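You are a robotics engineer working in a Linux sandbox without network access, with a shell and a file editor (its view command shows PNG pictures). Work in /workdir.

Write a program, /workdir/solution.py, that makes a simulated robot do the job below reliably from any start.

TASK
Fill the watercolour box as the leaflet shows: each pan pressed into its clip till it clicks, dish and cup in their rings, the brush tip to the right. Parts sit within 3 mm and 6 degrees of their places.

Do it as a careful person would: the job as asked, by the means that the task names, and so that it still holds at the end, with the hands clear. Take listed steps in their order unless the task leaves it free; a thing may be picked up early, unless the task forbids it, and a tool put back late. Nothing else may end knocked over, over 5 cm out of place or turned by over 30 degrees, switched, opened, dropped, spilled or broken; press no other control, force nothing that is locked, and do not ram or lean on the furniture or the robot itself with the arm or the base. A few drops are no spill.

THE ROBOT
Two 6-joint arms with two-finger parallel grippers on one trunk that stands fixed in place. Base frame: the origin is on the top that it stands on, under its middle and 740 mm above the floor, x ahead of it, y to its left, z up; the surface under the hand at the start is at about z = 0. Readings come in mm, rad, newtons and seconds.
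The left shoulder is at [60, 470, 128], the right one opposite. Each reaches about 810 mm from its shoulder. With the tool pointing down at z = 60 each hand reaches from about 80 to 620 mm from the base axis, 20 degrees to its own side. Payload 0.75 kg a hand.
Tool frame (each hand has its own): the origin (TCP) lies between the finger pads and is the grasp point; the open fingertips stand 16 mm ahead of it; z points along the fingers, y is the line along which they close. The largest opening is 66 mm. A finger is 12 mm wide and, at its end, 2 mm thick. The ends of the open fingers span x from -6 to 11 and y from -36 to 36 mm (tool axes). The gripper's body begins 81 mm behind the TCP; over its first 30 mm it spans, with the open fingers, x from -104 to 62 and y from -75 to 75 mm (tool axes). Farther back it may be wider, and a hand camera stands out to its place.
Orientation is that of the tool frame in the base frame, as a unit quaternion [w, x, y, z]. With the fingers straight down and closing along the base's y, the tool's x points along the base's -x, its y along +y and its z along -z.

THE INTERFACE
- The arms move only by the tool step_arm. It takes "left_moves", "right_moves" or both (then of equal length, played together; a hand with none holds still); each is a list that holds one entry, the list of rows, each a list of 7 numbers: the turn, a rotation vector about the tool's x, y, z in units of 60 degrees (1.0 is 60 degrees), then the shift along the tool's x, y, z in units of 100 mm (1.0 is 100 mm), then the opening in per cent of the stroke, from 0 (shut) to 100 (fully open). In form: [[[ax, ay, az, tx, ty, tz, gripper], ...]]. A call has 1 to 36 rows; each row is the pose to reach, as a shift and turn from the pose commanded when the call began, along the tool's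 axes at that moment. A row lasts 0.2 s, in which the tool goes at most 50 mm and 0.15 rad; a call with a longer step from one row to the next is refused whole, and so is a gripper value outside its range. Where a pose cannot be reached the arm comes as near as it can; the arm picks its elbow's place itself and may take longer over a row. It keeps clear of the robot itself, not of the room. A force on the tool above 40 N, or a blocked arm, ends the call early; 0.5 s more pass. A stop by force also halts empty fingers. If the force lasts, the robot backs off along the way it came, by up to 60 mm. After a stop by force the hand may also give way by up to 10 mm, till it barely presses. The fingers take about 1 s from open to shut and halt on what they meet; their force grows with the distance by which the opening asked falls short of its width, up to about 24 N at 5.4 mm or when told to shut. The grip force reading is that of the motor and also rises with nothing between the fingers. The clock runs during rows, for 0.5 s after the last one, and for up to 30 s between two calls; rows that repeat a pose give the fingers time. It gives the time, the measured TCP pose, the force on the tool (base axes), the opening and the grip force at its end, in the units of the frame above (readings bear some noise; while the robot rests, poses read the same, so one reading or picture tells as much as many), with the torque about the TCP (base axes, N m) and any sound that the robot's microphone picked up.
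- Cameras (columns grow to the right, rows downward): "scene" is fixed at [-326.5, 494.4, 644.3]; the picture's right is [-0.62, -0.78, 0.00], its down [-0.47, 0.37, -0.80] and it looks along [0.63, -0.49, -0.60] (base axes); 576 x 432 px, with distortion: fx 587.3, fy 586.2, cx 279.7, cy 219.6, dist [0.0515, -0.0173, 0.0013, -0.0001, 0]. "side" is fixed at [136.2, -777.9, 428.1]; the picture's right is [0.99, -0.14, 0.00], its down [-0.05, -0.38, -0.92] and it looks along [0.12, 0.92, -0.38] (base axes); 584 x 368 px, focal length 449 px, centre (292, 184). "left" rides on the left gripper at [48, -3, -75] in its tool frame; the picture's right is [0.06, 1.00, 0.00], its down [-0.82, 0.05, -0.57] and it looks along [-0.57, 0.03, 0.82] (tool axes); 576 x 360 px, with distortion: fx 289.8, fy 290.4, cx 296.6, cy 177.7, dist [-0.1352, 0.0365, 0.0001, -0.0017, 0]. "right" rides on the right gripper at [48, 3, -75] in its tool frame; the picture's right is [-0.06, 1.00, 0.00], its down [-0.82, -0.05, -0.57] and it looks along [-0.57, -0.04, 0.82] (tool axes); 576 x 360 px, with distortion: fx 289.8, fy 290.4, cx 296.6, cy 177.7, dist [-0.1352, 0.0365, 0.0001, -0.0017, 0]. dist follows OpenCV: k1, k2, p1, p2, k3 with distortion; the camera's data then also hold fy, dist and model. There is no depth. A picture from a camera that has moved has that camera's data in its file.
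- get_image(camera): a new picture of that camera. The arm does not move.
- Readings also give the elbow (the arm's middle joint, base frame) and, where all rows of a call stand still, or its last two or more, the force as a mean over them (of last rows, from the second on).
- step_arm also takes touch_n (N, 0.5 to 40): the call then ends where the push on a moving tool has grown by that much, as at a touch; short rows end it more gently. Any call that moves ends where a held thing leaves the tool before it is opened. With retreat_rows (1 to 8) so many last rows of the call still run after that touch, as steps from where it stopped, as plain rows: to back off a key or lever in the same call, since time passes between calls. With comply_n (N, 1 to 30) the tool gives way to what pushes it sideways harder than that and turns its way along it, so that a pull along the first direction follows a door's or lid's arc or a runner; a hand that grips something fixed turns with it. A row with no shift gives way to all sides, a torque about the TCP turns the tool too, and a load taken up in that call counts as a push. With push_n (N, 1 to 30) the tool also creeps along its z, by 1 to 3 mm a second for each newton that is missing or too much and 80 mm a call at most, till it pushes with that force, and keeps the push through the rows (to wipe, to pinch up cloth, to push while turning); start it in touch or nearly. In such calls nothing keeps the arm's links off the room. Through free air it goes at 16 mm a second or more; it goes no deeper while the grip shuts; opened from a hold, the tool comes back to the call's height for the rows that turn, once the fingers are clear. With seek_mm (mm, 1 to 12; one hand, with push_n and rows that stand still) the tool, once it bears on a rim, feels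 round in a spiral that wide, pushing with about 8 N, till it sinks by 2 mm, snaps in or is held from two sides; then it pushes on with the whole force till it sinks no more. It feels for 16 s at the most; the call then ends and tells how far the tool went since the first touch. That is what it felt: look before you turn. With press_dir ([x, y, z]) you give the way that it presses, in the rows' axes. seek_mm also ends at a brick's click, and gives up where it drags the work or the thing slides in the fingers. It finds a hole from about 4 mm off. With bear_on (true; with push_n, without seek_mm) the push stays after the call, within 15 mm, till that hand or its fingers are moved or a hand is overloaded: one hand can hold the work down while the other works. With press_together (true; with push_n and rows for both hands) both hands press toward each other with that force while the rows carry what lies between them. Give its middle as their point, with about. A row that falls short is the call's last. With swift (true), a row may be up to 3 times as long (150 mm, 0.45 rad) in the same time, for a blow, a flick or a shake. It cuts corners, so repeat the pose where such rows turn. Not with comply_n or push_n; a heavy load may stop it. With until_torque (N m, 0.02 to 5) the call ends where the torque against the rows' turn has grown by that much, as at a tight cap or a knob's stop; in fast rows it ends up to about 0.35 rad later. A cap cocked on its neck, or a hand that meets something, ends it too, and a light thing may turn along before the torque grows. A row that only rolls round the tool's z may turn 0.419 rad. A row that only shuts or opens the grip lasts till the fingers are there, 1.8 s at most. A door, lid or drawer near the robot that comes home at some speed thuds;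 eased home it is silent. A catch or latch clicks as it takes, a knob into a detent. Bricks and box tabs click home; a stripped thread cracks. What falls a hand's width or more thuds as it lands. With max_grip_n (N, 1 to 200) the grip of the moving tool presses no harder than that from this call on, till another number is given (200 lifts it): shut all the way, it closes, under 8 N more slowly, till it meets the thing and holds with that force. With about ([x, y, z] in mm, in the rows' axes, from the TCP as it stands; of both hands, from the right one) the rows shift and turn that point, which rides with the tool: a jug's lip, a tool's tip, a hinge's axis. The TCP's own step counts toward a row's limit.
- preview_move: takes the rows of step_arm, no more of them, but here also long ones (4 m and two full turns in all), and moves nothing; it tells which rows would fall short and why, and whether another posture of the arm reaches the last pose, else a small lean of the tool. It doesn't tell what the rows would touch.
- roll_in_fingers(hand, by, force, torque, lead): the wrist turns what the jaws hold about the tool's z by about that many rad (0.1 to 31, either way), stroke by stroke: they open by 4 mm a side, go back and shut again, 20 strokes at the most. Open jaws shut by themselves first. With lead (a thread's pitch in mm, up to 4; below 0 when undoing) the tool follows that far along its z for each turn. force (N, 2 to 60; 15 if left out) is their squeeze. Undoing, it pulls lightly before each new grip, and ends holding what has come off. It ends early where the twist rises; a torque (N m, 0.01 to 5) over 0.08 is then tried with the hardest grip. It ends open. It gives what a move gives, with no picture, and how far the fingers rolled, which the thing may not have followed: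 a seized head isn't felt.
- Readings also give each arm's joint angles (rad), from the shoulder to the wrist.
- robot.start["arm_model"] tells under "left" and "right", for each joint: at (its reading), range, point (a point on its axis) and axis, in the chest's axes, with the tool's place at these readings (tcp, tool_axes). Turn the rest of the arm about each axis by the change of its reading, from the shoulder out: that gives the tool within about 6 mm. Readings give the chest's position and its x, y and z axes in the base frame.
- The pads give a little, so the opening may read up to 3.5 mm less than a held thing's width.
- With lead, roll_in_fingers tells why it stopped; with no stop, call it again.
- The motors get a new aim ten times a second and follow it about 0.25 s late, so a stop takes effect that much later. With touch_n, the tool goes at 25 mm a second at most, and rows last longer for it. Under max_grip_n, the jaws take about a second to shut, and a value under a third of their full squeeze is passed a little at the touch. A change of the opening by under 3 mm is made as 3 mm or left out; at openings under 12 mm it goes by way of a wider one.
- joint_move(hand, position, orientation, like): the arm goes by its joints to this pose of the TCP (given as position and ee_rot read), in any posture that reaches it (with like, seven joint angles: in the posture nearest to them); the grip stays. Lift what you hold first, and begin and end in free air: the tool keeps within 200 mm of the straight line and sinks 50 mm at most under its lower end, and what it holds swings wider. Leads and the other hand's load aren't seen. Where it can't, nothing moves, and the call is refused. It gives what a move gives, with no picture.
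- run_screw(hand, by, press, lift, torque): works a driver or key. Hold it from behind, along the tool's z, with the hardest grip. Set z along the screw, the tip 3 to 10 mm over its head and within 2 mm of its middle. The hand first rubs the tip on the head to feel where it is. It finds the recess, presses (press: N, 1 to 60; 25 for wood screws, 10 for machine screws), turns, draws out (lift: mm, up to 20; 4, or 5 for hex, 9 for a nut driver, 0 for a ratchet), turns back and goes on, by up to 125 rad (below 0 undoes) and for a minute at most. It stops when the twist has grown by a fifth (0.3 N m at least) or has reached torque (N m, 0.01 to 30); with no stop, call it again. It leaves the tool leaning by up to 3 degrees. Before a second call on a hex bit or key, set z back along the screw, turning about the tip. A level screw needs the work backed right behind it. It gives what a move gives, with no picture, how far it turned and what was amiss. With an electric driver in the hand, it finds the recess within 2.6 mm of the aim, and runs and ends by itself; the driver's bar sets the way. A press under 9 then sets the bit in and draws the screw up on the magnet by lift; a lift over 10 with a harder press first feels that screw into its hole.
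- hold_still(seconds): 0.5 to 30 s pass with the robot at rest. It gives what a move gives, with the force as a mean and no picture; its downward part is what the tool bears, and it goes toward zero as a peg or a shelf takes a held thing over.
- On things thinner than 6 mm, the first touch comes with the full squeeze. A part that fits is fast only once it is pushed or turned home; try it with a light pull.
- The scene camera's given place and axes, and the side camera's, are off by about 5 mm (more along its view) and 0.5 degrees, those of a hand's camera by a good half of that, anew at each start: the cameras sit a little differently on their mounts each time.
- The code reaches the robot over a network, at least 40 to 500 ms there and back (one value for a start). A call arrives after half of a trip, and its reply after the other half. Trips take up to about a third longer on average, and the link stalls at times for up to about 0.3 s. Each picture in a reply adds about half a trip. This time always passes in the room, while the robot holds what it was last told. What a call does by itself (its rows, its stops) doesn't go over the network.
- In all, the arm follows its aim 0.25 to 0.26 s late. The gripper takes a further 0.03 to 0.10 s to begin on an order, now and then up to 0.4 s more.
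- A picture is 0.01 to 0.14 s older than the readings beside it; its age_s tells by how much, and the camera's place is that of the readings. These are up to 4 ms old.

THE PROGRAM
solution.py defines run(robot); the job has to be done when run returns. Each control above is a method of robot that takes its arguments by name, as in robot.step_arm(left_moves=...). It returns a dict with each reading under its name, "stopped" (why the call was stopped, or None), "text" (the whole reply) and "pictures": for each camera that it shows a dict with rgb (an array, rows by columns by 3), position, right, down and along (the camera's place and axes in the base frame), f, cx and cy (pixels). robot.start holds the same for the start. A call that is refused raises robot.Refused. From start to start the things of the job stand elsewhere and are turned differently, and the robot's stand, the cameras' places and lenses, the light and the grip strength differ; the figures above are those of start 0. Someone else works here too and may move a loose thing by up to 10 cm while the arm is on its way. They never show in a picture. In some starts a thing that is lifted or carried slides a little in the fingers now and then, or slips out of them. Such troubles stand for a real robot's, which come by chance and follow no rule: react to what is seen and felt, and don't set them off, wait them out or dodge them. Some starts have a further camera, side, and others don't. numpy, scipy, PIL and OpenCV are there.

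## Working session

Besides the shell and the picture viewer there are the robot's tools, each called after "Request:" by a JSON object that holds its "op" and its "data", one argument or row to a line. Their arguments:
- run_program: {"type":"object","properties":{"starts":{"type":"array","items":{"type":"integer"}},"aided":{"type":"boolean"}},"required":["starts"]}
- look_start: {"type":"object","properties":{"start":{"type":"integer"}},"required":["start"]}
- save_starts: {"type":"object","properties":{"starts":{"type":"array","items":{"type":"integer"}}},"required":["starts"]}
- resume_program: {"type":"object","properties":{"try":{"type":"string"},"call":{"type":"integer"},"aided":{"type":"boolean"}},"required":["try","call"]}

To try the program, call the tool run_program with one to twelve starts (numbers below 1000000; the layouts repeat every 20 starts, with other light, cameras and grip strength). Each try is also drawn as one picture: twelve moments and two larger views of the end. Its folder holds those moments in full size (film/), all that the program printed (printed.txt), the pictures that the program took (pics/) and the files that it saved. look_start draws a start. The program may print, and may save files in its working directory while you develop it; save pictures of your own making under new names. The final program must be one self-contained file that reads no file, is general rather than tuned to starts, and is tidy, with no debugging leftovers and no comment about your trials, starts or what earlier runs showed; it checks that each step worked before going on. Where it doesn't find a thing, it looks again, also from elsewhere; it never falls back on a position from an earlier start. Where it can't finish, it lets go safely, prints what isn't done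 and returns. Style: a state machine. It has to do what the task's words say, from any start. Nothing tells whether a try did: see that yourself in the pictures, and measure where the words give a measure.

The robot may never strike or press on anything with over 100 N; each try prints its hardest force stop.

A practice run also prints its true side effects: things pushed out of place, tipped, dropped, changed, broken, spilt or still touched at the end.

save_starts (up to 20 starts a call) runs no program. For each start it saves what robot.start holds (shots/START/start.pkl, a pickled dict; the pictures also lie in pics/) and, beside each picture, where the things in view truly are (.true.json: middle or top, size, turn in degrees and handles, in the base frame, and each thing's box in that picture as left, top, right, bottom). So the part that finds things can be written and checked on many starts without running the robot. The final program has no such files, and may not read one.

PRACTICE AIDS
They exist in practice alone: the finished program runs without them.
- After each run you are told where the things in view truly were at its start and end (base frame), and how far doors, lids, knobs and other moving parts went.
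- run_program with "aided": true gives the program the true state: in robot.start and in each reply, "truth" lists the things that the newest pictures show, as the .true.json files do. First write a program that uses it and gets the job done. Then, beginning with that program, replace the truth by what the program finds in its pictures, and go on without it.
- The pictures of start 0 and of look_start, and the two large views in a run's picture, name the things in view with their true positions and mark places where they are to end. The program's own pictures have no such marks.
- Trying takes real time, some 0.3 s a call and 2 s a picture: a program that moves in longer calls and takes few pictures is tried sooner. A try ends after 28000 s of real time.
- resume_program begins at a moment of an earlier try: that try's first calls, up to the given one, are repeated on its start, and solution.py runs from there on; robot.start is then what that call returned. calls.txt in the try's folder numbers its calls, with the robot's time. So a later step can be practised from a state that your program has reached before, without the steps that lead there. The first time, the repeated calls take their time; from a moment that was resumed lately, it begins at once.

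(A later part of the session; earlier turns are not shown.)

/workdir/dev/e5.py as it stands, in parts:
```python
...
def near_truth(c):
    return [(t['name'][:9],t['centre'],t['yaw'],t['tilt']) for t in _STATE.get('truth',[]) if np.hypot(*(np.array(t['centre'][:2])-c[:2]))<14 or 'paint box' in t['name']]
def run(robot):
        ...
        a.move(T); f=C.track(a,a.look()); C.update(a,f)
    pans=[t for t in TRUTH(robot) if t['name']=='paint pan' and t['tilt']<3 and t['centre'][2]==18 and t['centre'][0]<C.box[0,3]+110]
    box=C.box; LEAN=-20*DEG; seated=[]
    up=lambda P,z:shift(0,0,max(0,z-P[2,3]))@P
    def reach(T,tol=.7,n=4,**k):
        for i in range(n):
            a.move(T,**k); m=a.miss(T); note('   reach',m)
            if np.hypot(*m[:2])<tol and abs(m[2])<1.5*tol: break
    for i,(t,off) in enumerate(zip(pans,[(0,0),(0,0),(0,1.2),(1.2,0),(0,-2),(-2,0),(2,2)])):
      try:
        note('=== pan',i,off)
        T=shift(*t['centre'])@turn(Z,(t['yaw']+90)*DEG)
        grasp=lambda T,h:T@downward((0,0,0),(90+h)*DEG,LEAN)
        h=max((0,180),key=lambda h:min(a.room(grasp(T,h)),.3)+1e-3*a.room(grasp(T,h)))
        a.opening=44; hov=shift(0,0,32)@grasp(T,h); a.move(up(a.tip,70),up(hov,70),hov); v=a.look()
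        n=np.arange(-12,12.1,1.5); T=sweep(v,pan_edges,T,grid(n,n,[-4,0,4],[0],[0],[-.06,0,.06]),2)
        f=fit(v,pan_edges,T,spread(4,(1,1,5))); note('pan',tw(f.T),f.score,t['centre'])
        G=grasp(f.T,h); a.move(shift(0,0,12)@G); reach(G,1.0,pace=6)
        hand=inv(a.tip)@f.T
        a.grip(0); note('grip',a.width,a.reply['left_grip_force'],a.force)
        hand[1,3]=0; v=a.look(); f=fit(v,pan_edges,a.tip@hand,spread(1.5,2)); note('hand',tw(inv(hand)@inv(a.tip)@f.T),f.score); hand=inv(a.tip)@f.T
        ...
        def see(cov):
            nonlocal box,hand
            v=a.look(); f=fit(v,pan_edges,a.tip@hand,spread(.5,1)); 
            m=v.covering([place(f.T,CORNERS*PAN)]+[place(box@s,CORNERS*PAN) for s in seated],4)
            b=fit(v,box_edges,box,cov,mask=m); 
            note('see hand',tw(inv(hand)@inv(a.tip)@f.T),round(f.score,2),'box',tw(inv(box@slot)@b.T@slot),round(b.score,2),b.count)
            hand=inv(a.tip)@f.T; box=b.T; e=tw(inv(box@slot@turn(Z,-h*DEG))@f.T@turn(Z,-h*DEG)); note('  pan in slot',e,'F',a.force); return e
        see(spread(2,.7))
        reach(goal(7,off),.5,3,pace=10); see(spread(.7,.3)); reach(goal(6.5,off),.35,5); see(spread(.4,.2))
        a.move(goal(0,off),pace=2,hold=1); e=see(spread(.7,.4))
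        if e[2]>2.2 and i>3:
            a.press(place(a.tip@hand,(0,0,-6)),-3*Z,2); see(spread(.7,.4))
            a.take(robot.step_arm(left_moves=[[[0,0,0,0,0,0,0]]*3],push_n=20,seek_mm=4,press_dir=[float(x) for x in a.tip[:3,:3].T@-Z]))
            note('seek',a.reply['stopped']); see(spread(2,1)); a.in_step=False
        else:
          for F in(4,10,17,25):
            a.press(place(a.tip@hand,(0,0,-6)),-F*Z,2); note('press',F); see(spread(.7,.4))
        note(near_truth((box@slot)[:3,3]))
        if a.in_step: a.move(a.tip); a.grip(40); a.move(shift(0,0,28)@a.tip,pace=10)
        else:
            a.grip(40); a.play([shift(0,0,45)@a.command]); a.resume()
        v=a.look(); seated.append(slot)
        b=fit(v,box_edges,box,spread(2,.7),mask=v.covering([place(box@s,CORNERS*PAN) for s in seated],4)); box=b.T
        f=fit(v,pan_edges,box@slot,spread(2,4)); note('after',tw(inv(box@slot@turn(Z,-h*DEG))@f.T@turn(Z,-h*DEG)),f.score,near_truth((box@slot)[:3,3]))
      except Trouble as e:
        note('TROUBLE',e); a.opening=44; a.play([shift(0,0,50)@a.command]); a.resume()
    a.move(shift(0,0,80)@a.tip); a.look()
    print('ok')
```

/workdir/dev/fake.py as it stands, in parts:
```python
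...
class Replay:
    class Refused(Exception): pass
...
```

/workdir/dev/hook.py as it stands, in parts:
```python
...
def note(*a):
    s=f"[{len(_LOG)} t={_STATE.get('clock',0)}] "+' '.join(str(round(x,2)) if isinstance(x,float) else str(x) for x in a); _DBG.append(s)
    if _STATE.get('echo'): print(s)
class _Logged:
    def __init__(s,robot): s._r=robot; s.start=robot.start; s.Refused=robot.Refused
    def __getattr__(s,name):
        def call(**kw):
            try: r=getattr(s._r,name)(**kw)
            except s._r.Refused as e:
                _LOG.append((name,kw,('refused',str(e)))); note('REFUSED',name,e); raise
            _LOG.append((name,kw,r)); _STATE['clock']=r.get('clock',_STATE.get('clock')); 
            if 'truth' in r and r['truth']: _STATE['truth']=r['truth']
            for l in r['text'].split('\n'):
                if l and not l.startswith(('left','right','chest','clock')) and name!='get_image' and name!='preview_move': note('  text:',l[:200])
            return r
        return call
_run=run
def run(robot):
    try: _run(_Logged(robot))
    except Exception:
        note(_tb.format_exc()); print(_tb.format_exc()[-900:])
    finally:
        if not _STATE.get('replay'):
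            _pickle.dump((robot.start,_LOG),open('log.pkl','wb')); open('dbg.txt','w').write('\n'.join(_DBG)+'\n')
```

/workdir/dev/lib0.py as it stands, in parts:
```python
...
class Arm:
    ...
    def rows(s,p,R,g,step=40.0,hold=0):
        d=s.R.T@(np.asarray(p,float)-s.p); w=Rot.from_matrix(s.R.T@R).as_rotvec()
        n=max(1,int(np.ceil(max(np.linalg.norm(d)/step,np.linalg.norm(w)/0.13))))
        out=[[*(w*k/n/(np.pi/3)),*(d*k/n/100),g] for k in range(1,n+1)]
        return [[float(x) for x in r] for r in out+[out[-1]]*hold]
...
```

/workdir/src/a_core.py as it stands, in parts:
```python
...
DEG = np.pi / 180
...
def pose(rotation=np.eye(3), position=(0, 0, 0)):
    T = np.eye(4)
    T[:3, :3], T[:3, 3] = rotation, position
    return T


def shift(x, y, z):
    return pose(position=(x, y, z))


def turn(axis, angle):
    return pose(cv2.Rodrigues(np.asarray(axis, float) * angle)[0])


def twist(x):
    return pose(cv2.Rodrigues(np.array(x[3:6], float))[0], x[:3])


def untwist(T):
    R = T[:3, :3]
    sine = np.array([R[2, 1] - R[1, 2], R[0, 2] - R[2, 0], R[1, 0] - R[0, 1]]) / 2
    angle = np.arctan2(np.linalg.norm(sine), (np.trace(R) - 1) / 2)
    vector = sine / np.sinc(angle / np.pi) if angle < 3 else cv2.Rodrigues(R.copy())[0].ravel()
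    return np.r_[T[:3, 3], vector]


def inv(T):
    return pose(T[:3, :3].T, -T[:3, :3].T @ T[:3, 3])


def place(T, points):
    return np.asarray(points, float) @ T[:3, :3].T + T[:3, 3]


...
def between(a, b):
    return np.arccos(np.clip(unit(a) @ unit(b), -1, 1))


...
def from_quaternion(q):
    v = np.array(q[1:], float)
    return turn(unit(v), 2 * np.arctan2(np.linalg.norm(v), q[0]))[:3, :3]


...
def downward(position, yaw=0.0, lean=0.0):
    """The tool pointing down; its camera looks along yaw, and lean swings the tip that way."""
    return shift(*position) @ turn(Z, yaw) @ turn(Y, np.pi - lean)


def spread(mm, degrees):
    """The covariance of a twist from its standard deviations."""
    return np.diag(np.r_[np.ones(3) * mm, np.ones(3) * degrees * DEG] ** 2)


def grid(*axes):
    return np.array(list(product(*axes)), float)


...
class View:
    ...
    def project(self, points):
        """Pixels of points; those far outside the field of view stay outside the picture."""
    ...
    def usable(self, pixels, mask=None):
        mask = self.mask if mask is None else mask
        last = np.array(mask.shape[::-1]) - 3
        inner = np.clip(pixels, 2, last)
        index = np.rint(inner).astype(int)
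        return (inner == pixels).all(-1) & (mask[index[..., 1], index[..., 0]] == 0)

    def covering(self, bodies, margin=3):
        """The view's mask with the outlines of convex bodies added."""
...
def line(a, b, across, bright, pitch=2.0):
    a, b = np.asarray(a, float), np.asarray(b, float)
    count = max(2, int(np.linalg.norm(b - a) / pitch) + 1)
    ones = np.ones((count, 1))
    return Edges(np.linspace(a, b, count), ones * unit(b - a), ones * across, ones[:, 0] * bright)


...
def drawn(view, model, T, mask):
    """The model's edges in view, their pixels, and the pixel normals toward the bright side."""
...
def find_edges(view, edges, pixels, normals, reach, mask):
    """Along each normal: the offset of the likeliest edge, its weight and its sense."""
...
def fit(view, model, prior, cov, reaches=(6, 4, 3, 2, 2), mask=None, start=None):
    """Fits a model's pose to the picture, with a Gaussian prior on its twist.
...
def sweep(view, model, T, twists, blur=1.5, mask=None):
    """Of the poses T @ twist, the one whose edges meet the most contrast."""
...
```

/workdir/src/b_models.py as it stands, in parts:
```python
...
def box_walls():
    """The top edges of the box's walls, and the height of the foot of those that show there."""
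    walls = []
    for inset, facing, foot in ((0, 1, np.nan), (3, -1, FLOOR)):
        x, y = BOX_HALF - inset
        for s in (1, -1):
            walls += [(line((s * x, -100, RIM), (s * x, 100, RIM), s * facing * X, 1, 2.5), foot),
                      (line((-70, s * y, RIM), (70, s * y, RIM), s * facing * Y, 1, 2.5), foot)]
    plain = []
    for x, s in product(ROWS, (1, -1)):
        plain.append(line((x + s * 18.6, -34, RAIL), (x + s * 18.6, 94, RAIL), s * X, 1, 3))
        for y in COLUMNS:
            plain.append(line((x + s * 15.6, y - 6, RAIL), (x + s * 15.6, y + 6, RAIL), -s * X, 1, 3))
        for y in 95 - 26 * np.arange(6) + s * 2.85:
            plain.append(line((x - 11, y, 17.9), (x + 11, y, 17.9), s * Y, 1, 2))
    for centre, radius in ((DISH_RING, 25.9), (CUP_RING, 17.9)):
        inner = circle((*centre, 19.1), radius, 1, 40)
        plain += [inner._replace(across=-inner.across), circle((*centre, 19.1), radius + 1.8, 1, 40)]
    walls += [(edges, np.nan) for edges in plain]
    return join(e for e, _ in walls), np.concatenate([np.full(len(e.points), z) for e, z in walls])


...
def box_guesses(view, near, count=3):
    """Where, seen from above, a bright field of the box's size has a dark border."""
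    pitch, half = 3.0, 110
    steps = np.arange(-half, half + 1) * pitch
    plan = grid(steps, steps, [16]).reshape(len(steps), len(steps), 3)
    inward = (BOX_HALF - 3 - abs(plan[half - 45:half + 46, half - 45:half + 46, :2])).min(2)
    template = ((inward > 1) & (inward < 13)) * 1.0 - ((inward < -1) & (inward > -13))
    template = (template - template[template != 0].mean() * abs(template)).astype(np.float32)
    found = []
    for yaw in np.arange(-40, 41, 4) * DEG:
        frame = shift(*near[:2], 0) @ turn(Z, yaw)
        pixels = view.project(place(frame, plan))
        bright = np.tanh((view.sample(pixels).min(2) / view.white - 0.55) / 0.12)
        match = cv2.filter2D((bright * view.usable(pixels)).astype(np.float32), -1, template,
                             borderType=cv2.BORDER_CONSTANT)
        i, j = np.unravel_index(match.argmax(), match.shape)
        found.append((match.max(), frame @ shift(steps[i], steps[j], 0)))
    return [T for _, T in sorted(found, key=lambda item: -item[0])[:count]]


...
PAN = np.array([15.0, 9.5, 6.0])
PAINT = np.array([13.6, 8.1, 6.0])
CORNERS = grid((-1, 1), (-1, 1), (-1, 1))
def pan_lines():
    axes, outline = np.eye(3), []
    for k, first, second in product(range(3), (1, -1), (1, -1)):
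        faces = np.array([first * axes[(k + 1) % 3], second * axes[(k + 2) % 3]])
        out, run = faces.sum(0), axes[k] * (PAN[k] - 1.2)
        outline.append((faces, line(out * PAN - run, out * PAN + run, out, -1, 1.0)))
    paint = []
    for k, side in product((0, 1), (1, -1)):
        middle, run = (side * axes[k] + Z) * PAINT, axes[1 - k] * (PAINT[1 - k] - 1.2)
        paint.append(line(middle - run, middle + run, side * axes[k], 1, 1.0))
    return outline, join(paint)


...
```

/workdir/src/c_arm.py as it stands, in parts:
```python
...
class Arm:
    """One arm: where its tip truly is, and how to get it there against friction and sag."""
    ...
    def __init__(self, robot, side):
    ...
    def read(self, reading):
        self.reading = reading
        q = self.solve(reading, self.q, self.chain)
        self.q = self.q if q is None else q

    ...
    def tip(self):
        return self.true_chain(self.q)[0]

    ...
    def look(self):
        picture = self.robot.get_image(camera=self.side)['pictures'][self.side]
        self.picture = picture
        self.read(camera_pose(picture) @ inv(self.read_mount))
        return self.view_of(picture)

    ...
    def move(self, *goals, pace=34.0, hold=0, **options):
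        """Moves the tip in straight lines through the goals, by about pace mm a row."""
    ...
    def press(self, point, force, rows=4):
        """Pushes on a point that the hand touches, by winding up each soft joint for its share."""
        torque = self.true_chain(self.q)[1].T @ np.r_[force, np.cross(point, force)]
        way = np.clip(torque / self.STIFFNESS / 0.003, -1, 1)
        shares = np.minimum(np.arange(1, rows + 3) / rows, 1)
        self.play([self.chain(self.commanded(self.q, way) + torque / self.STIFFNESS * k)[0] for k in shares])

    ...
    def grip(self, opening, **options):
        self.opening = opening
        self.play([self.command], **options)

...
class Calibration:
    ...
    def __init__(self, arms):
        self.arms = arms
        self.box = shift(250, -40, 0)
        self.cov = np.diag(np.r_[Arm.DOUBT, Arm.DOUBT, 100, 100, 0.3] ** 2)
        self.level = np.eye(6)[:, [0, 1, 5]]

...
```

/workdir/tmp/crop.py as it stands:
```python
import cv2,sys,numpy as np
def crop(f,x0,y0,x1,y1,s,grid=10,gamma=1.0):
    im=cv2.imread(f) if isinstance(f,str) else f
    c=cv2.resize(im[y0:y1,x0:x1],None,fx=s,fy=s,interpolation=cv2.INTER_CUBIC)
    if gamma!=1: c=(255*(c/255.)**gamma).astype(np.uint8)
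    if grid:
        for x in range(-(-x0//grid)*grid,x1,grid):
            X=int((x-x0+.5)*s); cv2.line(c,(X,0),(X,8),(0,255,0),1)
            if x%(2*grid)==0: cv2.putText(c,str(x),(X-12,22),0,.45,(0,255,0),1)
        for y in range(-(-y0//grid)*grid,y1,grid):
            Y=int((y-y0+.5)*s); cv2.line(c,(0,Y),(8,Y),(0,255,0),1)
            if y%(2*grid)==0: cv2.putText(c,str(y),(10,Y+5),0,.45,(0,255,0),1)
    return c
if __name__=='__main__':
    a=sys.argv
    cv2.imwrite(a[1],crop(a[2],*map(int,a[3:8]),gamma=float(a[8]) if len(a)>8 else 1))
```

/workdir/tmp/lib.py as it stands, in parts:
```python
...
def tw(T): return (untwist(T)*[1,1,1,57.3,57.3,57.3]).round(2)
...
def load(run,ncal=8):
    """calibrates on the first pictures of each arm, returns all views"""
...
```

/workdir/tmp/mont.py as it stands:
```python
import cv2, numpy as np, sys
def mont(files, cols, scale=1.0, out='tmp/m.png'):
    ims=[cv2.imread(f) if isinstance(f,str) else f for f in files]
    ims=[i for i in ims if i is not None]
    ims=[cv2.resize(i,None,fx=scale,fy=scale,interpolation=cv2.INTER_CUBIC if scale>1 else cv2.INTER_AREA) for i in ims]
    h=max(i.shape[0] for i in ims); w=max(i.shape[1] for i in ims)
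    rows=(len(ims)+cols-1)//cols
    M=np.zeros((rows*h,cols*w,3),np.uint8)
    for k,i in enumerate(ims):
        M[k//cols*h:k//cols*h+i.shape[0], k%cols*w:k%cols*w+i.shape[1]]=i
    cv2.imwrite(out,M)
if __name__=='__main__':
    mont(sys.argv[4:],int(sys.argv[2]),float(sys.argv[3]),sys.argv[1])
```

```bash
cd /workdir; sed -i 's/BOARD_TOP, FLOOR, RAIL, RIM = .*/BOARD_TOP, FLOOR, RAIL, RIM = 12.0, 16.1, 19.9, 20.7/; s/y, 17.9), (x + 11, y, 17.9)/y, RAIL - 0.2), (x + 11, y, RAIL - 0.2)/; s/(\*centre, 19.1)/(*centre, RIM + 0.2)/g; s/plan = grid(steps, steps, \[16\])/plan = grid(steps, steps, [RAIL])/' src/b_models.py
cat > tmp/p3.py <<'E'
exec(open('tmp/lib.py').read())
from scipy.optimize import least_squares
O=[]
for run,last in(('006_start13',999),('007_start0',200)):
    C,arms,V,truth=load(run)
    for t in truth[:16]:
        if t['name']!='paint pan' or t['tilt']>2 or t['centre'][2]!=18: continue
        T0=shift(*t['centre'])@turn(Z,(t['yaw']+90)*DEG)
        for v in V:
            if v.i>last or v.width<40: continue
            T=T0
            if not v.usable(v.project(place(T,CORNERS*PAN*1.3))).all() or np.linalg.norm(v.eye-T[:3,3])>200: continue
            n=np.arange(-5,5.1,1); T=sweep(v,pan_edges,T,grid(n,n,[0],[0],[0],[0]),1); f=fit(v,pan_edges,T,spread(2,1.5),(3,2,2))
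            if f.score<.85: continue
            ed,px,n=drawn(v,pan_edges,f.T,None); off,w,se=find_edges(v,ed,px,n,2,None)
            O.append((v,T,f.T,ed,px+off[:,None]*n,n,w,run)); print(run,v.i,round(np.linalg.norm(v.eye-T[:3,3])),round(between(v.eye-T[:3,3],Z)/DEG),tw(f.T)[2:5],round(f.score,2))
def res(x):
    g=x[:8]; r=[]
    for (v,T0,T,ed,q,n,w,run),d in zip(O,x[8:].reshape(-1,6)):
        P=ed.points.copy(); paint=ed.bright>0
        P[paint]*=[g[0]/PAINT[0],g[1]/PAINT[1],1]; P[~paint]*=[g[2]/PAN[0],g[3]/PAN[1],1]; P[~paint,2]=g[5]+(P[~paint,2]+6)/12*(g[4]-g[5])
        Tn=T@twist(d); r.append((((v.project(place(Tn,P))-q)*n).sum(1)-g[6+(run>'007')])*w); r.append([(Tn[2,3]-18)*2,Tn[2,0]*200,Tn[2,1]*200])
    return np.concatenate(r+[(g[6:]-.2)*3])
s=least_squares(res,np.r_[PAINT[:2],PAN,-6,0,0,np.zeros(6*len(O))],loss='soft_l1',f_scale=.5,x_scale=np.r_[[1]*8,[1,1,1,.02,.02,.02]*len(O)],max_nfev=8)
print(s.x[:8],np.median(abs(s.fun)))
E
export OMP_NUM_THREADS=1 OPENBLAS_NUM_THREADS=1; python3 tmp/p3.py
```

```text
006_start13 73 148 34 [16.4  -0.34  0.15] 0.99
006_start13 75 197 53 [16.23 -0.76 -0.18] 1.0
006_start13 77 170 40 [16.32  0.15 -0.22] 1.0
006_start13 89 136 1 [17.12 -0.04  0.03] 1.0
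007_start0 22 129 5 [17.68 -0.03  0.18] 1.0
007_start0 53 129 5 [17.7  -0.35  0.  ] 1.0
007_start0 22 175 43 [16.8   0.21 -0.01] 1.0
007_start0 90 129 5 [18.09  0.16  0.08] 1.0
007_start0 124 131 4 [18.28 -0.13 -0.4 ] 1.0
007_start0 22 144 26 [17.06  0.19 -0.56] 1.0
007_start0 124 158 35 [17.24 -0.2   0.21] 1.0
007_start0 159 130 4 [17.99 -0.16 -0.02] 1.0
007_start0 190 130 5 [17.07  0.08 -0.22] 1.0
007_start0 53 139 22 [17.07 -0.83 -0.41] 1.0
007_start0 190 164 38 [15.82 -0.85  0.05] 1.0
007_start0 18 196 31 [16.22  0.41  0.03] 0.97
007_start0 53 166 39 [17.05 -0.35  0.24] 0.99
007_start0 87 145 28 [16.62  0.27 -0.11] 1.0
[13.79  8.31 14.7   9.22  5.91 -4.97  0.42  0.85] 0.08367969087988371
```

```bash
cd /workdir; python3 - <<'E'
s=open('src/b_models.py').read()
s=s.replace("PAINT = np.array([13.6, 8.1, 6.0])","PAINT = np.array([13.75, 8.27, 6.0])")
s=s.replace("""        outline.append((faces, line(out * PAN - run, out * PAN + run, out, -1, 1.0)))""","""        middle = np.clip(out * PAN, (-14.75, -9.27, -5.0), (14.75, 9.27, 5.9))  # the edges are rounded
        outline.append((faces, line(middle - run, middle + run, out, -1, 1.0)))""")
open('src/b_models.py','w').write(s)
s=open('dev/hook.py').read()
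s=s.replace("""    def __init__(s,robot): s._r=robot; s.start=robot.start; s.Refused=robot.Refused
""","""    def __init__(s,robot):
        s._r=robot; s.start=robot.start; s.Refused=robot.Refused; s.old=[]; s.true={}
        if RESUME:
            s.start,old=_pickle.load(open(f'/workdir/runs/{RESUME[0]}/log.pkl','rb')); s.old=old[:RESUME[1]]
        _STATE['start']=s.start
    def track(s,name,kw,r):
        if isinstance(r,tuple): return
        for side in('left','right'):
            if name=='joint_move' and kw['hand']==side: s.true[side]=pose(from_quaternion(kw['orientation']),kw['position'])
            if name=='step_arm' and side+'_moves' in kw and side in s.true:
                x=np.array(kw[side+'_moves'][0][-1]); s.true[side]=s.true[side]@twist(np.r_[x[3:6]*100,x[:3]*60*DEG])
                if r['stopped']: s.true[side]=pose(from_quaternion(r[side+'_ee_rot']),r[side+'_position'])
    def fix(s,name,kw):
        for side in list(s.true):
            if name=='joint_move' and kw['hand']==side: del s.true[side]
            elif name=='step_arm' and side+'_moves' in kw:
                D=inv(s.true.pop(side))@_ARMS[side].command; rows=[]
                for x in np.array(kw[side+'_moves'][0]):
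                    y=untwist(D@twist(np.r_[x[3:6]*100,x[:3]*60*DEG])); rows.append([float(v) for v in(*(y[3:]/(60*DEG)),*(y[:3]/100),x[6])])
                kw[side+'_moves']=[rows]; note('resumed',side,tw(D))
""")
s=s.replace("""            try: r=getattr(s._r,name)(**kw)
""","""            try:
                if s.old:
                    n,kw,r=s.old.pop(0); assert n==name,('replay diverged',len(_LOG),n,name); s.track(n,kw,r)
                    if isinstance(r,tuple): raise s._r.Refused(r[1])
                else:
                    s.fix(name,kw); r=getattr(s._r,name)(**kw)
""")
s=s.replace("_run=run\n","_run=run; _ARMS={}; _init=Arm.__init__\ndef _reg(s,robot,side): _init(s,robot,side); _ARMS[side]=s\nArm.__init__=_reg\nRESUME=None\n")
s=s.replace("_pickle.dump((robot.start,_LOG)","_pickle.dump((_STATE['start'],_LOG)")
open('dev/hook.py','w').write(s)
s=open('dev/e5.py').read()
s=s.replace("[(0,0),(0,0),(0,1.2),(1.2,0),(0,-2),(-2,0),(2,2)]","[(0,0)]*5")
s=s.replace("grasp=lambda T,h:T@downward((0,0,0),","grasp=lambda T,h:T@downward((0,0,2.5),")
i=s.index("        if e[2]>2.2 and i>3:"); j=s.index("      except Trouble")
s=s[:i]+'''        if i%2==0:
          for F in(5,12,20,28):
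            a.press(place(a.tip@hand,(0,0,-6)),-F*Z,2); note('press',F); see(spread(.7,.4))
          a.move(a.tip)
        a.grip(40); a.move(shift(0,0,14)@a.tip,pace=10); seated.append(slot)
        def after():
            nonlocal box
            v=a.look(); b=fit(v,box_edges,box,spread(2,.7),mask=v.covering([place(box@s,CORNERS*PAN) for s in seated],4)); note('box',tw(inv(box@slot)@b.T@slot),round(b.score,2),b.count); box=b.T
            f=fit(v,pan_edges,box@slot,spread(2,4)); note('after',tw(inv(box@slot@turn(Z,-h*DEG))@f.T@turn(Z,-h*DEG)),f.score,near_truth((box@slot)[:3,3]),a.force,tw(inv(box@slot@turn(Z,-h*DEG))@a.tip)[:3])
        after()
        a.grip(14 if i<3 else 0); P=lambda dz:box@slot@turn(Z,-h*DEG)@downward((0,0,6+dz),90*DEG,LEAN)@shift(5,0,0)
        reach(P(4),1,2,pace=6); a.move(P(-1),pace=3); note('touch',a.force)
        for F in(5,12,20,28,34):
            a.press(place(a.tip,(-5,0,0)),-F*Z,2); note('tip press',F,a.force,tw(inv(P(0))@a.tip))
        a.move(P(30),pace=10); a.grip(44); after()
'''+s[j:]
open('dev/e6.py','w').write(s)
E
cat > build.sh <<'E'
#!/bin/bash
# build.sh main.py [run ncalls]
cd /workdir; cat src/a_core.py src/b_models.py src/c_arm.py $1 dev/hook.py > solution.py
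if [ -n "$2" ]; then echo "RESUME=('$2',$3)" >> solution.py; fi
python3 -c "import solution"
E
chmod +x build.sh; sed -n 18,23p runs/007_start0/calls.txt | cut -c1-150; ./build.sh dev/e6.py 007_start0 20
```

```text
18 30.8 s get_image
19 32.3 s step_arm
20 32.4 s get_image
21 37.5 s step_arm
22 37.6 s get_image
23 39.0 s step_arm
```

Request:
{"op": "resume_program", "data": {
  "try": "007_start0",
  "call": 20,
  "aided": true
}}

```text
start 0: the program ran to its end; ended at 293 s after 222 calls; force stops 0; side effects: none; picture: runs/008_start0/film.png
truly, at the start (base frame, mm): porcelain mixing dish middle [367.0, -177.0, 20.0], turned -154.0 degrees; copper water cup middle [396.0, -259.0, 29.0], turned -153.0 degrees; pocket brush middle [226.0, -246.0, 23.0], turned -90.0 degrees; paint pan middle [323.0, 222.0, 18.0], turned 162.0 degrees; paint pan middle [254.0, 241.0, 18.0], turned 98.0 degrees; paint pan middle [427.0, 192.0, 18.0], turned -177.0 degrees; paint pan middle [191.0, 162.0, 18.0], turned -88.0 degrees; paint pan middle [381.0, 291.0, 18.0], turned 77.0 degrees; paint pan middle [375.0, 211.0, 18.0], turned -91.0 degrees; paint pan middle [182.0, 316.0, 18.0], turned -74.0 degrees; paint pan middle [305.0, 263.0, 18.0], turned -93.0 degrees; paint pan middle [189.0, 225.0, 18.0], turned -20.0 degrees; paint pan middle [270.0, 150.0, 18.0], turned -79.0 degrees; enamel paint box middle [295.0, 10.0, 20.0], turned -90.0 degrees; watercolour ware board middle [320.0, 10.0, 12.0], turned -90.0 degrees; watercolour box leaflet middle [590.0, 62.0, 133.0], turned -86.0 degrees
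truly, at the end (base frame, mm): porcelain mixing dish middle [367.0, -176.0, 20.0], turned -154.0 degrees; copper water cup middle [396.0, -258.0, 29.0], turned -153.0 degrees; pocket brush middle [225.0, -246.0, 23.0], turned -90.0 degrees; paint pan middle [336.0, 97.0, 22.0], turned -90.0 degrees; paint pan middle [279.0, 97.0, 22.0], turned -89.0 degrees; paint pan middle [427.0, 193.0, 18.0], turned -177.0 degrees; paint pan middle [336.0, 71.0, 22.0], turned 91.0 degrees; paint pan middle [280.0, 71.0, 22.0], turned -89.0 degrees; paint pan middle [336.0, 19.0, 22.0], turned 91.0 degrees; paint pan middle [182.0, 317.0, 18.0], turned -74.0 degrees; paint pan middle [305.0, 264.0, 18.0], turned -93.0 degrees; paint pan middle [189.0, 226.0, 18.0], turned -20.0 degrees; paint pan middle [270.0, 151.0, 18.0], turned -79.0 degrees; enamel paint box middle [292.0, 15.0, 20.0], turned -89.0 degrees; watercolour ware board middle [320.0, 11.0, 12.0], turned -90.0 degrees; watercolour box leaflet middle [590.0, 62.0, 133.0], turned -86.0 degrees
ok
```

```bash
cd /workdir; grep -v -E "reach|see hand" runs/008_start0/dbg.txt | cut -c1-200 | sed 's/  */ /g; s/(.paint pan., //; s/(.enamel pa., //' | grep -v "] press" | head -75;  grep -E "text" runs/008_start0/dbg.txt
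```

```text
[20 t=32.3] === pan 0 (0, 0)
[20 t=32.3] resumed left [-2.79 -0.83 3.94 -0.19 -0.21 0.09]
[22 t=42.0] pan [ 323.73 222.19 18.61 -0.13 0.32 -107.8 ] 1.0 [323.0, 222.0, 18.0]
[27 t=47.6] grip 29.0 24.4 [-0.2 -0.15 -0.31]
[28 t=47.6] hand [-0.03 0.35 -0.1 -0.37 0.02 0.04] 1.0
[31 t=53.4] pan in slot [-0.33 -1.2 28.38 -1.11 -0.09 -0.23] F [0.5 0. 2.1]
[33 t=55.0] pan in slot [-0.36 0.09 6.67 -0.19 -0.39 0.04] F [0. 0.3 2.1]
[39 t=59.4] pan in slot [-0.64 0.49 5.64 -0.08 -0.08 0.11] F [ 0. -0.2 -2.2]
[41 t=61.1] pan in slot [-0.26 0.06 1.04 0.45 -0.23 -0.2 ] F [-1.3 1.5 3.6]
[43 t=62.8] pan in slot [-0.11 0.08 0.8 0.78 -0.58 -0.37] F [-0.15 -0.31 8.13]
[45 t=64.4] pan in slot [-0.11 0.24 0.54 0.89 -0.92 -0.49] F [ 1.87 -2.08 13.92]
[46 t=66.1] text: heard: snap
[47 t=66.1] pan in slot [-0.02 0.1 -0.26 0.75 -1.09 -0.51] F [ 3.71 -3.81 17.79]
[49 t=67.8] pan in slot [-0.01 0.33 -0.49 0.24 -0.96 -0.46] F [ 3.48 -4.52 22.24]
[53 t=71.0] box [ 0.2 0.11 0.23 -0.12 -0.11 0.07] 0.89 188
[53 t=71.0] after [ 0.09 0.26 -0.05 -0.03 -0.06 -0.45] 0.97 [[339.0, 92.0, 22.0], -90.0, 0), [295.0, 10.0, 20.0], -90.0, 0)] [ 0.5 -0.2 -3.5] [-2.79 2.84 10.24]
[57 t=75.5] touch [ 0.6 -1.1 2.3]
[58 t=77.0] tip press 5 [ 0.99 -1.57 7.24] [ 0.68 0.96 0.71 -0.14 0.05 -0.07]
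[59 t=78.4] tip press 12 [ 3. -3.75 9.97] [ 0.52 1.07 0.79 -0.09 -0.03 0.1 ]
[60 t=79.8] tip press 20 [ 1.61 -3.25 15.52] [ 0.35 1.19 0.79 0.03 -0.19 0.29]
[61 t=81.2] tip press 28 [ 1.96 -3.15 23.44] [ 0.19 1.35 0.88 -0.02 -0.36 0.53]
[62 t=82.7] tip press 34 [ 3.19 -4.84 26.36] [-0.08 1.56 0.87 -0.08 -0.69 0.78]
[65 t=85.6] box [-0.67 0.24 -0.02 -0.19 -0.01 -0.13] 0.85 246
[65 t=85.6] after [-0.04 0.33 -0.16 1.7 -0.33 -0.34] 0.99 [[338.0, 93.0, 22.0], -90.0, 0), [294.0, 11.0, 20.0], -90.0, 0)] [ 0.19 -0.31 -2.62] [ 0.9 -5.76 34.98]
[65 t=85.6] === pan 1 (0, 0)
[68 t=93.0] pan [ 254.49 241.26 18.37 -0.03 -0.21 -171.86] 1.0 [254.0, 241.0, 18.0]
[73 t=98.3] grip 29.0 23.7 [-2.4 2.71 -0.35]
[74 t=98.3] hand [ 0.02 0.29 -0.09 -0.37 -0.1 0.03] 1.0
[78 t=106.5] pan in slot [-0.26 -0.19 29.25 -0.62 0.06 -0.3 ] F [ 0.6 -0.9 2.2]
[80 t=108.0] pan in slot [ 0.51 0.35 7.12 -0.4 0.15 -0.03] F [-0.7 -0.9 2.1]
[86 t=112.5] pan in slot [0.33 1.07 6.08 0.1 0.02 0.3 ] F [ 0.2 1.2 -1.3]
[88 t=114.4] pan in slot [-0.31 0.57 1.92 0.22 -0.09 0.33] F [-0.2 0.6 3.5]
[91 t=116.7] box [-0.02 -0.08 0.31 0.06 -0.01 0.08] 0.91 225
[91 t=116.7] after [-0.34 0.49 0.11 0.2 -1.04 -0.13] 1.0 [[282.0, 93.0, 22.0], -90.0, 0), [294.0, 11.0, 20.0], -90.0, 0)] [ 0.4 -0.4 -2. ] [-0.88 1.44 16.38]
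[95 t=121.2] touch [-0.7 -0.1 1.8]
[96 t=122.6] tip press 5 [ 1.06 -2.31 5.97] [ 0.62 1.97 0.73 -0.23 0.33 0.59]
[97 t=124.0] tip press 12 [ 2.22 -3.28 11.98] [ 0.45 2.02 0.81 -0.26 0.18 0.76]
[98 t=125.4] tip press 20 [ 1.52 -3.07 16.25] [ 0.36 2.18 0.78 -0.37 0.1 0.91]
[99 t=126.9] tip press 28 [-0.23 -1.63 24.24] [ 0.19 2.23 0.87 -0.4 -0.07 0.99]
[100 t=128.3] tip press 34 [ 2.16 -4.79 25.47] [ 0.06 2.41 0.86 -0.46 -0.22 1.32]
[103 t=131.2] box [-0.2 0.51 -0.18 0.11 0.06 0.08] 0.91 259
[103 t=131.2] after [-0.55 0.72 -0.07 1.36 0.49 0.1 ] 1.0 [[282.0, 94.0, 22.0], -90.0, 0), [294.0, 11.0, 20.0], -90.0, 0)] [-0.15 0.07 -2.76] [-0.13 -4.56 37.92]
[103 t=131.2] === pan 2 (0, 0)
[106 t=138.7] pan [192.09 162.1 18.51 0.29 -0.13 2.94] 1.0 [191.0, 162.0, 18.0]
[111 t=144.1] grip 29.0 24.6 [ 0.68 -0.76 -0.93]
[112 t=144.1] hand [ 0.07 -0.1 0.04 0.25 -0.6 0.25] 0.99
[116 t=152.4] pan in slot [-1.89 0.01 27.39 -0.78 0.16 -0.58] F [ 0.5 -1.6 2.1]
[119 t=154.8] pan in slot [ 0.18 0.05 7.29 -0.12 0.1 0.06] F [ 0.8 -1.4 1.8]
[125 t=159.2] pan in slot [ 1.05 -0.17 7.16 -0.17 -0.1 0.1 ] F [ 1.7 -0.6 -0.1]
[127 t=161.1] pan in slot [-0.49 0.53 1.17 0.24 -0.19 -0.06] F [0.1 0.3 2. ]
[129 t=162.8] pan in slot [-0.58 0.57 0.65 0.23 -0.03 -0.05] F [ 3.62 -5.04 5.12]
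[131 t=164.5] pan in slot [-0.64 0.65 0.61 -0.12 0.11 0.14] F [ 4.41 -5.85 9.66]
[133 t=166.2] pan in slot [-0.63 0.72 0.15 -0.47 0.17 0.07] F [ 4.48 -5.86 15.15]
[135 t=167.9] pan in slot [-0.6 0.71 0.15 -0.68 0.37 0.06] F [ 2.9 -5.02 21.81]
[139 t=171.3] box [-0.16 -0.17 -0.19 -0.02 0.16 -0.04] 0.88 231
[139 t=171.3] after [-0.46 0.73 0.56 0.12 -0.32 -0.01] 1.0 [[337.0, 69.0, 22.0], 90.0, 0), [294.0, 12.0, 20.0], -90.0, 0)] [ 1. -0.2 -3.1] [-0.62 1.67 15.19]
[143 t=176.0] touch [ 0.8 -0.2 2. ]
[144 t=177.4] tip press 5 [ 2.19 -2.46 9.6 ] [-0.61 0.67 0.13 -0.23 0.07 0.16]
[145 t=179.0] tip press 12 [ 4.77 -5.73 11.86] [-0.61 0.73 0.13 -0.15 0.15 0.17]
[146 t=180.4] tip press 20 [ 6.36 -9.31 17.04] [-0.83 0.93 0.15 -0.16 0.16 0.25]
[147 t=181.8] tip press 28 [ 6.1 -7.84 21.3 ] [-0.99 1.2 0.29 -0.09 0.24 0.42]
[148 t=183.3] tip press 34 [ 6.37 -8.97 25.74] [-1.25 1.35 0.35 -0.12 0.07 0.5 ]
[151 t=186.2] box [ 0.49 -0.34 0.16 0.32 0.17 0.04] 0.9 294
[151 t=186.2] after [-0.4 0.65 0.14 1.76 0.11 0.33] 1.0 [[337.0, 69.0, 22.0], 91.0, 0), [293.0, 12.0, 20.0], -90.0, 0)] [ 0.49 0.55 -2.7 ] [-0.21 -6.39 38.22]
[151 t=186.2] === pan 3 (0, 0)
[154 t=194.1] pan [380.55 291.89 18.82 -0.06 0.02 167.32] 1.0 [381.0, 291.0, 18.0]
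[159 t=199.6] grip 29.0 24.2 [-1.42 1.37 -0.67]
[160 t=199.6] hand [ 0.02 0.25 -0.53 -0.57 -0.16 -0.11] 1.0
[164 t=208.3] pan in slot [-1.83 0.45 28.29 -0.87 -0.49 -0.41] F [ 1.3 -1. 1.5]
[168 t=211.5] pan in slot [-0.65 -0.53 8.54 0.16 0.13 -0.07] F [-2.7 3.1 -1.4]
[174 t=216.1] pan in slot [-1.05 0.03 6.27 -0.37 0.02 -0.45] F [ 0. -0.3 -1.1]
[176 t=217.9] pan in slot [-0.17 -0.72 2.73 0.04 0.21 0.22] F [-1.6 3.7 6.7]
[179 t=220.2] box [-0.12 -0.11 -0.07 0.1 0.02 0.06] 0.94 260
[179 t=220.2] after [-0.36 -0.01 0.01 0.27 0.37 0.09] 1.0 [[281.0, 68.0, 22.0], -90.0, 0), [293.0, 12.0, 20.0], -90.0, 0)] [ 0. 0.5 -3.1] [ 0.05 -0.64 15.28]
[182 t=224.1] touch [-0.1 0.9 2.7]
[46 t=66.1]   text: heard: snap
```

```bash
cd /workdir; grep -v -E "reach|see hand" runs/008_start0/dbg.txt | cut -c1-200 | sed 's/  */ /g; s/(.paint pan., //; s/(.enamel pa., //' | grep -v "] press" | tail -n +76; python3 - <<'E'
import pickle
st,log=pickle.load(open('runs/008_start0/log.pkl','rb'))
for i,(n,kw,r) in enumerate(log):
    if 'heard' in r['text'] or 'heard' in r: print(i+1,{k:v for k,v in r.items() if not k.startswith(('left','right','chest','text','truth'))})
import sys; sys.path[:0]=['tmp']
from crop import crop; from mont import mont
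ims=[crop(log[i-1][2]['pictures']['left']['rgb'][...,::-1].copy(),190,20,420,190,2.6,grid=0) for i in (45,47,53,91)]
mont(ims,2,1,'tmp/a.png')
E
```

```text
[183 t=225.5] tip press 5 [ 0.85 -2.23 5.77] [ 0.59 -0.11 0.62 -0.1 -0.01 0.23]
[184 t=226.9] tip press 12 [ 0.7 -0.18 12.51] [ 0.51 -0.11 0.73 -0.02 -0.1 0.24]
[185 t=228.4] tip press 20 [ 3.16 -4.56 17.4 ] [ 0.38 0.04 0.8 -0.13 -0.17 0.39]
[186 t=229.8] tip press 28 [ 2.85 -5.82 20.75] [ 0.16 0.15 0.75 -0.08 -0.25 0.57]
[187 t=231.2] tip press 34 [ 4.64 -8.69 24.82] [-0.06 0.27 0.7 -0.03 -0.33 0.74]
[190 t=234.5] box [-0.33 0.04 0.12 0.1 0.1 0.03] 0.89 271
[190 t=234.5] after [-0.52 0.79 -0.09 0.65 -0.23 0.17] 1.0 [[280.0, 69.0, 22.0], -90.0, 0), [293.0, 13.0, 20.0], -90.0, 0)] [-0.44 0.41 -2.79] [-0.61 -2.99 39.11]
[190 t=234.5] === pan 4 (0, 0)
[193 t=241.8] pan [375.49 211.97 18.38 -0.05 0.09 -0.62] 1.0 [375.0, 211.0, 18.0]
[199 t=248.2] grip 29.0 24.4 [-3.6 3.29 0.51]
[200 t=248.2] hand [ 0.01 -0.35 0.08 0.98 -0.06 -0.63] 1.0
[204 t=256.7] pan in slot [-0.48 0.71 27.82 -0.72 0.14 -0.13] F [ 0.3 -0.2 1.4]
[208 t=259.9] pan in slot [-0.16 -0.9 9.52 0.1 -0. -0.09] F [-3.5 4.8 -0.6]
[214 t=264.4] pan in slot [-0.9 0.15 7.15 0.12 -0.12 -0.19] F [-2. 3.1 -2.8]
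[216 t=266.3] pan in slot [-0.76 -0.31 2.47 -0.11 -0.06 0.04] F [-1.1 1.4 7.4]
[218 t=268.0] pan in slot [-0.75 -0.23 2.29 -0.15 -0.08 0.1 ] F [ 3.11 -3.64 7.43]
[220 t=269.7] pan in slot [-0.66 -0.08 2.15 -0.37 -0.09 0.14] F [ 3.49 -4.59 12.99]
[222 t=271.4] pan in slot [-0.44 0.98 -0.54 -0.08 -0.11 -0.05] F [ 5.46 -8.06 15.41]
[224 t=273.2] pan in slot [-0.37 1. -0.32 0.02 -0.38 -0.15] F [ 2.26 -5.08 20.59]
[228 t=276.6] box [-0.06 -0.4 -0.33 -0. -0.07 0.08] 0.87 265
[228 t=276.6] after [-0.51 0.85 0.3 0.34 0.28 0.03] 1.0 [[336.0, 19.0, 22.0], 90.0, 0), [293.0, 14.0, 20.0], -90.0, 0)] [-1. 0.6 -3.5] [-2.35 3.15 13.65]
[232 t=281.3] touch [-0.7 0.8 4.9]
[233 t=282.7] tip press 5 [ 0.83 -0.5 6.24] [ 0.79 0.7 0.33 -0.22 0.08 0.27]
[234 t=284.1] tip press 12 [ 2.83 -2.97 11.31] [ 0.62 0.71 0.42 -0.16 -0.02 0.36]
[235 t=285.6] tip press 20 [ 0.89 -2.21 17.18] [ 0.45 0.85 0.5 -0.18 -0.16 0.45]
[236 t=287.0] tip press 28 [ 3.05 -5.07 20.85] [ 0.31 0.94 0.5 -0.29 -0.41 0.52]
[237 t=288.5] tip press 34 [ 5.76 -9.44 23.93] [-0.16 1.15 0.33 -0.31 -0.41 0.68]
[240 t=291.6] box [ 0.34 -0.25 0.3 0.13 0.2 0.01] 0.89 362
[240 t=291.6] after [-0.43 1.03 -0.15 1.41 0.42 0.24] 1.0 [[336.0, 19.0, 22.0], 91.0, 0), [292.0, 15.0, 20.0], -89.0, 0)] [ 0.36 -0.21 -2.71] [ 0.97 -6.94 37.79]
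46 {'stopped': None, 'clock': 66.1, 'heard': 'snap', 'pictures': {}}
```

View /workdir/tmp/a.png

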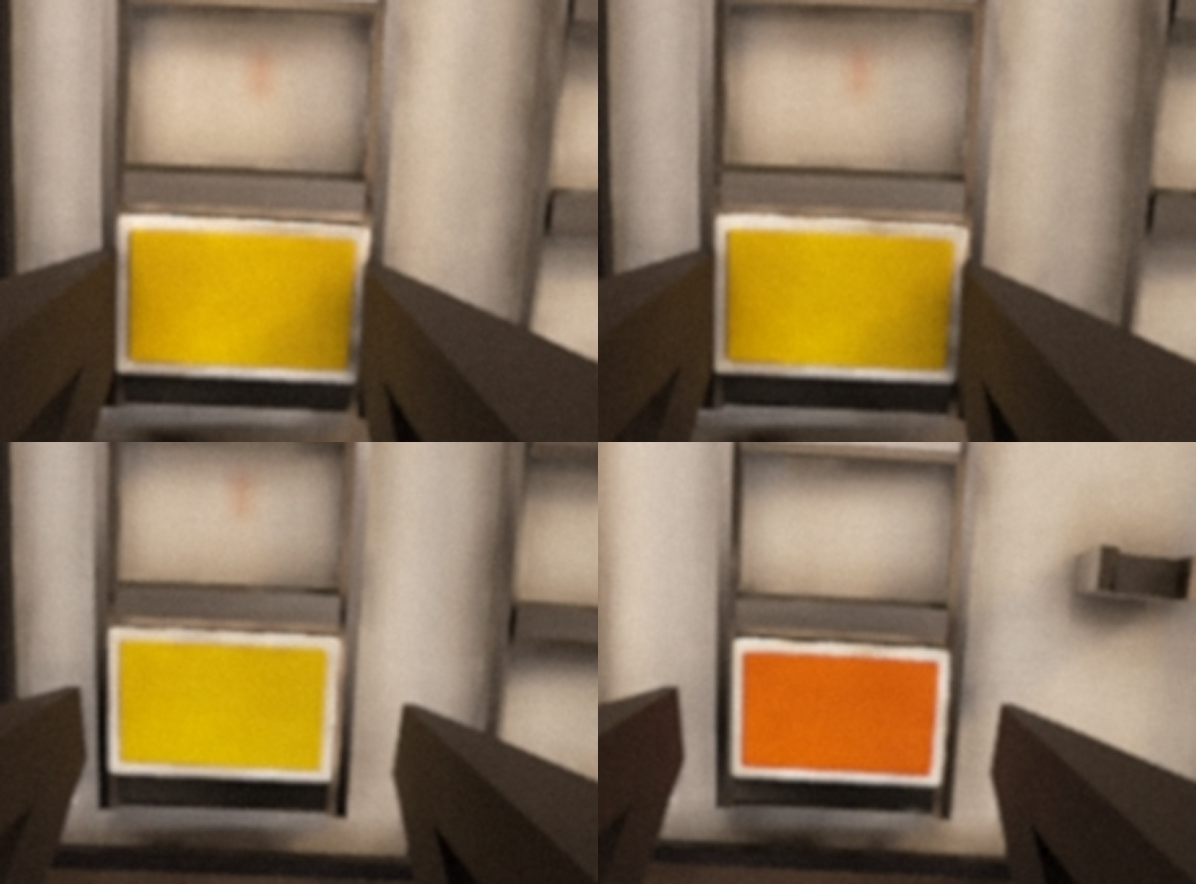

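Request:
{"op": "save_starts", "data": {
  "starts": [20,21,22,23,24,25,26,27,28,29,30,31,32,33,34,35,36,37,38,39]
}}

```text
shots/20: start.pkl, pics/000_scene.true.json, pics/000_right.true.json, pics/000_left.true.json, pics/000_side.true.json
shots/21: start.pkl, pics/000_scene.true.json, pics/000_right.true.json, pics/000_left.true.json, pics/000_side.true.json
shots/22: start.pkl, pics/000_scene.true.json, pics/000_right.true.json, pics/000_left.true.json, pics/000_side.true.json
shots/23: start.pkl, pics/000_scene.true.json, pics/000_right.true.json, pics/000_left.true.json, pics/000_side.true.json
shots/24: start.pkl, pics/000_scene.true.json, pics/000_right.true.json, pics/000_left.true.json, pics/000_side.true.json
shots/25: start.pkl, pics/000_scene.true.json, pics/000_right.true.json, pics/000_left.true.json, pics/000_side.true.json
shots/26: start.pkl, pics/000_scene.true.json, pics/000_right.true.json, pics/000_left.true.json, pics/000_side.true.json
shots/27: start.pkl, pics/000_scene.true.json, pics/000_right.true.json, pics/000_left.true.json, pics/000_side.true.json
shots/28: start.pkl, pics/000_scene.true.json, pics/000_right.true.json, pics/000_left.true.json, pics/000_side.true.json
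shots/29: start.pkl, pics/000_scene.true.json, pics/000_right.true.json, pics/000_left.true.json, pics/000_side.true.json
shots/30: start.pkl, pics/000_scene.true.json, pics/000_right.true.json, pics/000_left.true.json, pics/000_side.true.json
shots/31: start.pkl, pics/000_scene.true.json, pics/000_right.true.json, pics/000_left.true.json, pics/000_side.true.json
shots/32: start.pkl, pics/000_scene.true.json, pics/000_right.true.json, pics/000_left.true.json, pics/000_side.true.json
shots/33: start.pkl, pics/000_scene.true.json, pics/000_right.true.json, pics/000_left.true.json, pics/000_side.true.json
shots/34: start.pkl, pics/000_scene.true.json, pics/000_right.true.json, pics/000_left.true.json, pics/000_side.true.json
shots/35: start.pkl, pics/000_scene.true.json, pics/000_right.true.json, pics/000_left.true.json, pics/000_side.true.json
shots/36: start.pkl, pics/000_scene.true.json, pics/000_right.true.json, pics/000_left.true.json, pics/000_side.true.json
shots/37: start.pkl, pics/000_scene.true.json, pics/000_right.true.json, pics/000_left.true.json, pics/000_side.true.json
shots/38: start.pkl, pics/000_scene.true.json, pics/000_right.true.json, pics/000_left.true.json, pics/000_side.true.json
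shots/39: start.pkl, pics/000_scene.true.json, pics/000_right.true.json, pics/000_left.true.json, pics/000_side.true.json
```

Request:
{"op": "save_starts", "data": {
  "starts": [40,41,42,43,44,45,46,47,48,49,50,51,52,53,54,55,56,57,58,59]
}}

```text
shots/40: start.pkl, pics/000_scene.true.json, pics/000_right.true.json, pics/000_left.true.json, pics/000_side.true.json
shots/41: start.pkl, pics/000_scene.true.json, pics/000_right.true.json, pics/000_left.true.json, pics/000_side.true.json
shots/42: start.pkl, pics/000_scene.true.json, pics/000_right.true.json, pics/000_left.true.json, pics/000_side.true.json
shots/43: start.pkl, pics/000_scene.true.json, pics/000_right.true.json, pics/000_left.true.json, pics/000_side.true.json
shots/44: start.pkl, pics/000_scene.true.json, pics/000_right.true.json, pics/000_left.true.json, pics/000_side.true.json
shots/45: start.pkl, pics/000_scene.true.json, pics/000_right.true.json, pics/000_left.true.json, pics/000_side.true.json
shots/46: start.pkl, pics/000_scene.true.json, pics/000_right.true.json, pics/000_left.true.json, pics/000_side.true.json
shots/47: start.pkl, pics/000_scene.true.json, pics/000_right.true.json, pics/000_left.true.json, pics/000_side.true.json
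shots/48: start.pkl, pics/000_scene.true.json, pics/000_right.true.json, pics/000_left.true.json, pics/000_side.true.json
shots/49: start.pkl, pics/000_scene.true.json, pics/000_right.true.json, pics/000_left.true.json, pics/000_side.true.json
shots/50: start.pkl, pics/000_scene.true.json, pics/000_right.true.json, pics/000_left.true.json, pics/000_side.true.json
shots/51: start.pkl, pics/000_scene.true.json, pics/000_right.true.json, pics/000_left.true.json, pics/000_side.true.json
shots/52: start.pkl, pics/000_scene.true.json, pics/000_right.true.json, pics/000_left.true.json, pics/000_side.true.json
shots/53: start.pkl, pics/000_scene.true.json, pics/000_right.true.json, pics/000_left.true.json, pics/000_side.true.json
shots/54: start.pkl, pics/000_scene.true.json, pics/000_right.true.json, pics/000_left.true.json, pics/000_side.true.json
shots/55: start.pkl, pics/000_scene.true.json, pics/000_right.true.json, pics/000_left.true.json, pics/000_side.true.json
shots/56: start.pkl, pics/000_scene.true.json, pics/000_right.true.json, pics/000_left.true.json, pics/000_side.true.json
shots/57: start.pkl, pics/000_scene.true.json, pics/000_right.true.json, pics/000_left.true.json, pics/000_side.true.json
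shots/58: start.pkl, pics/000_scene.true.json, pics/000_right.true.json, pics/000_left.true.json, pics/000_side.true.json
shots/59: start.pkl, pics/000_scene.true.json, pics/000_right.true.json, pics/000_left.true.json, pics/000_side.true.json
```

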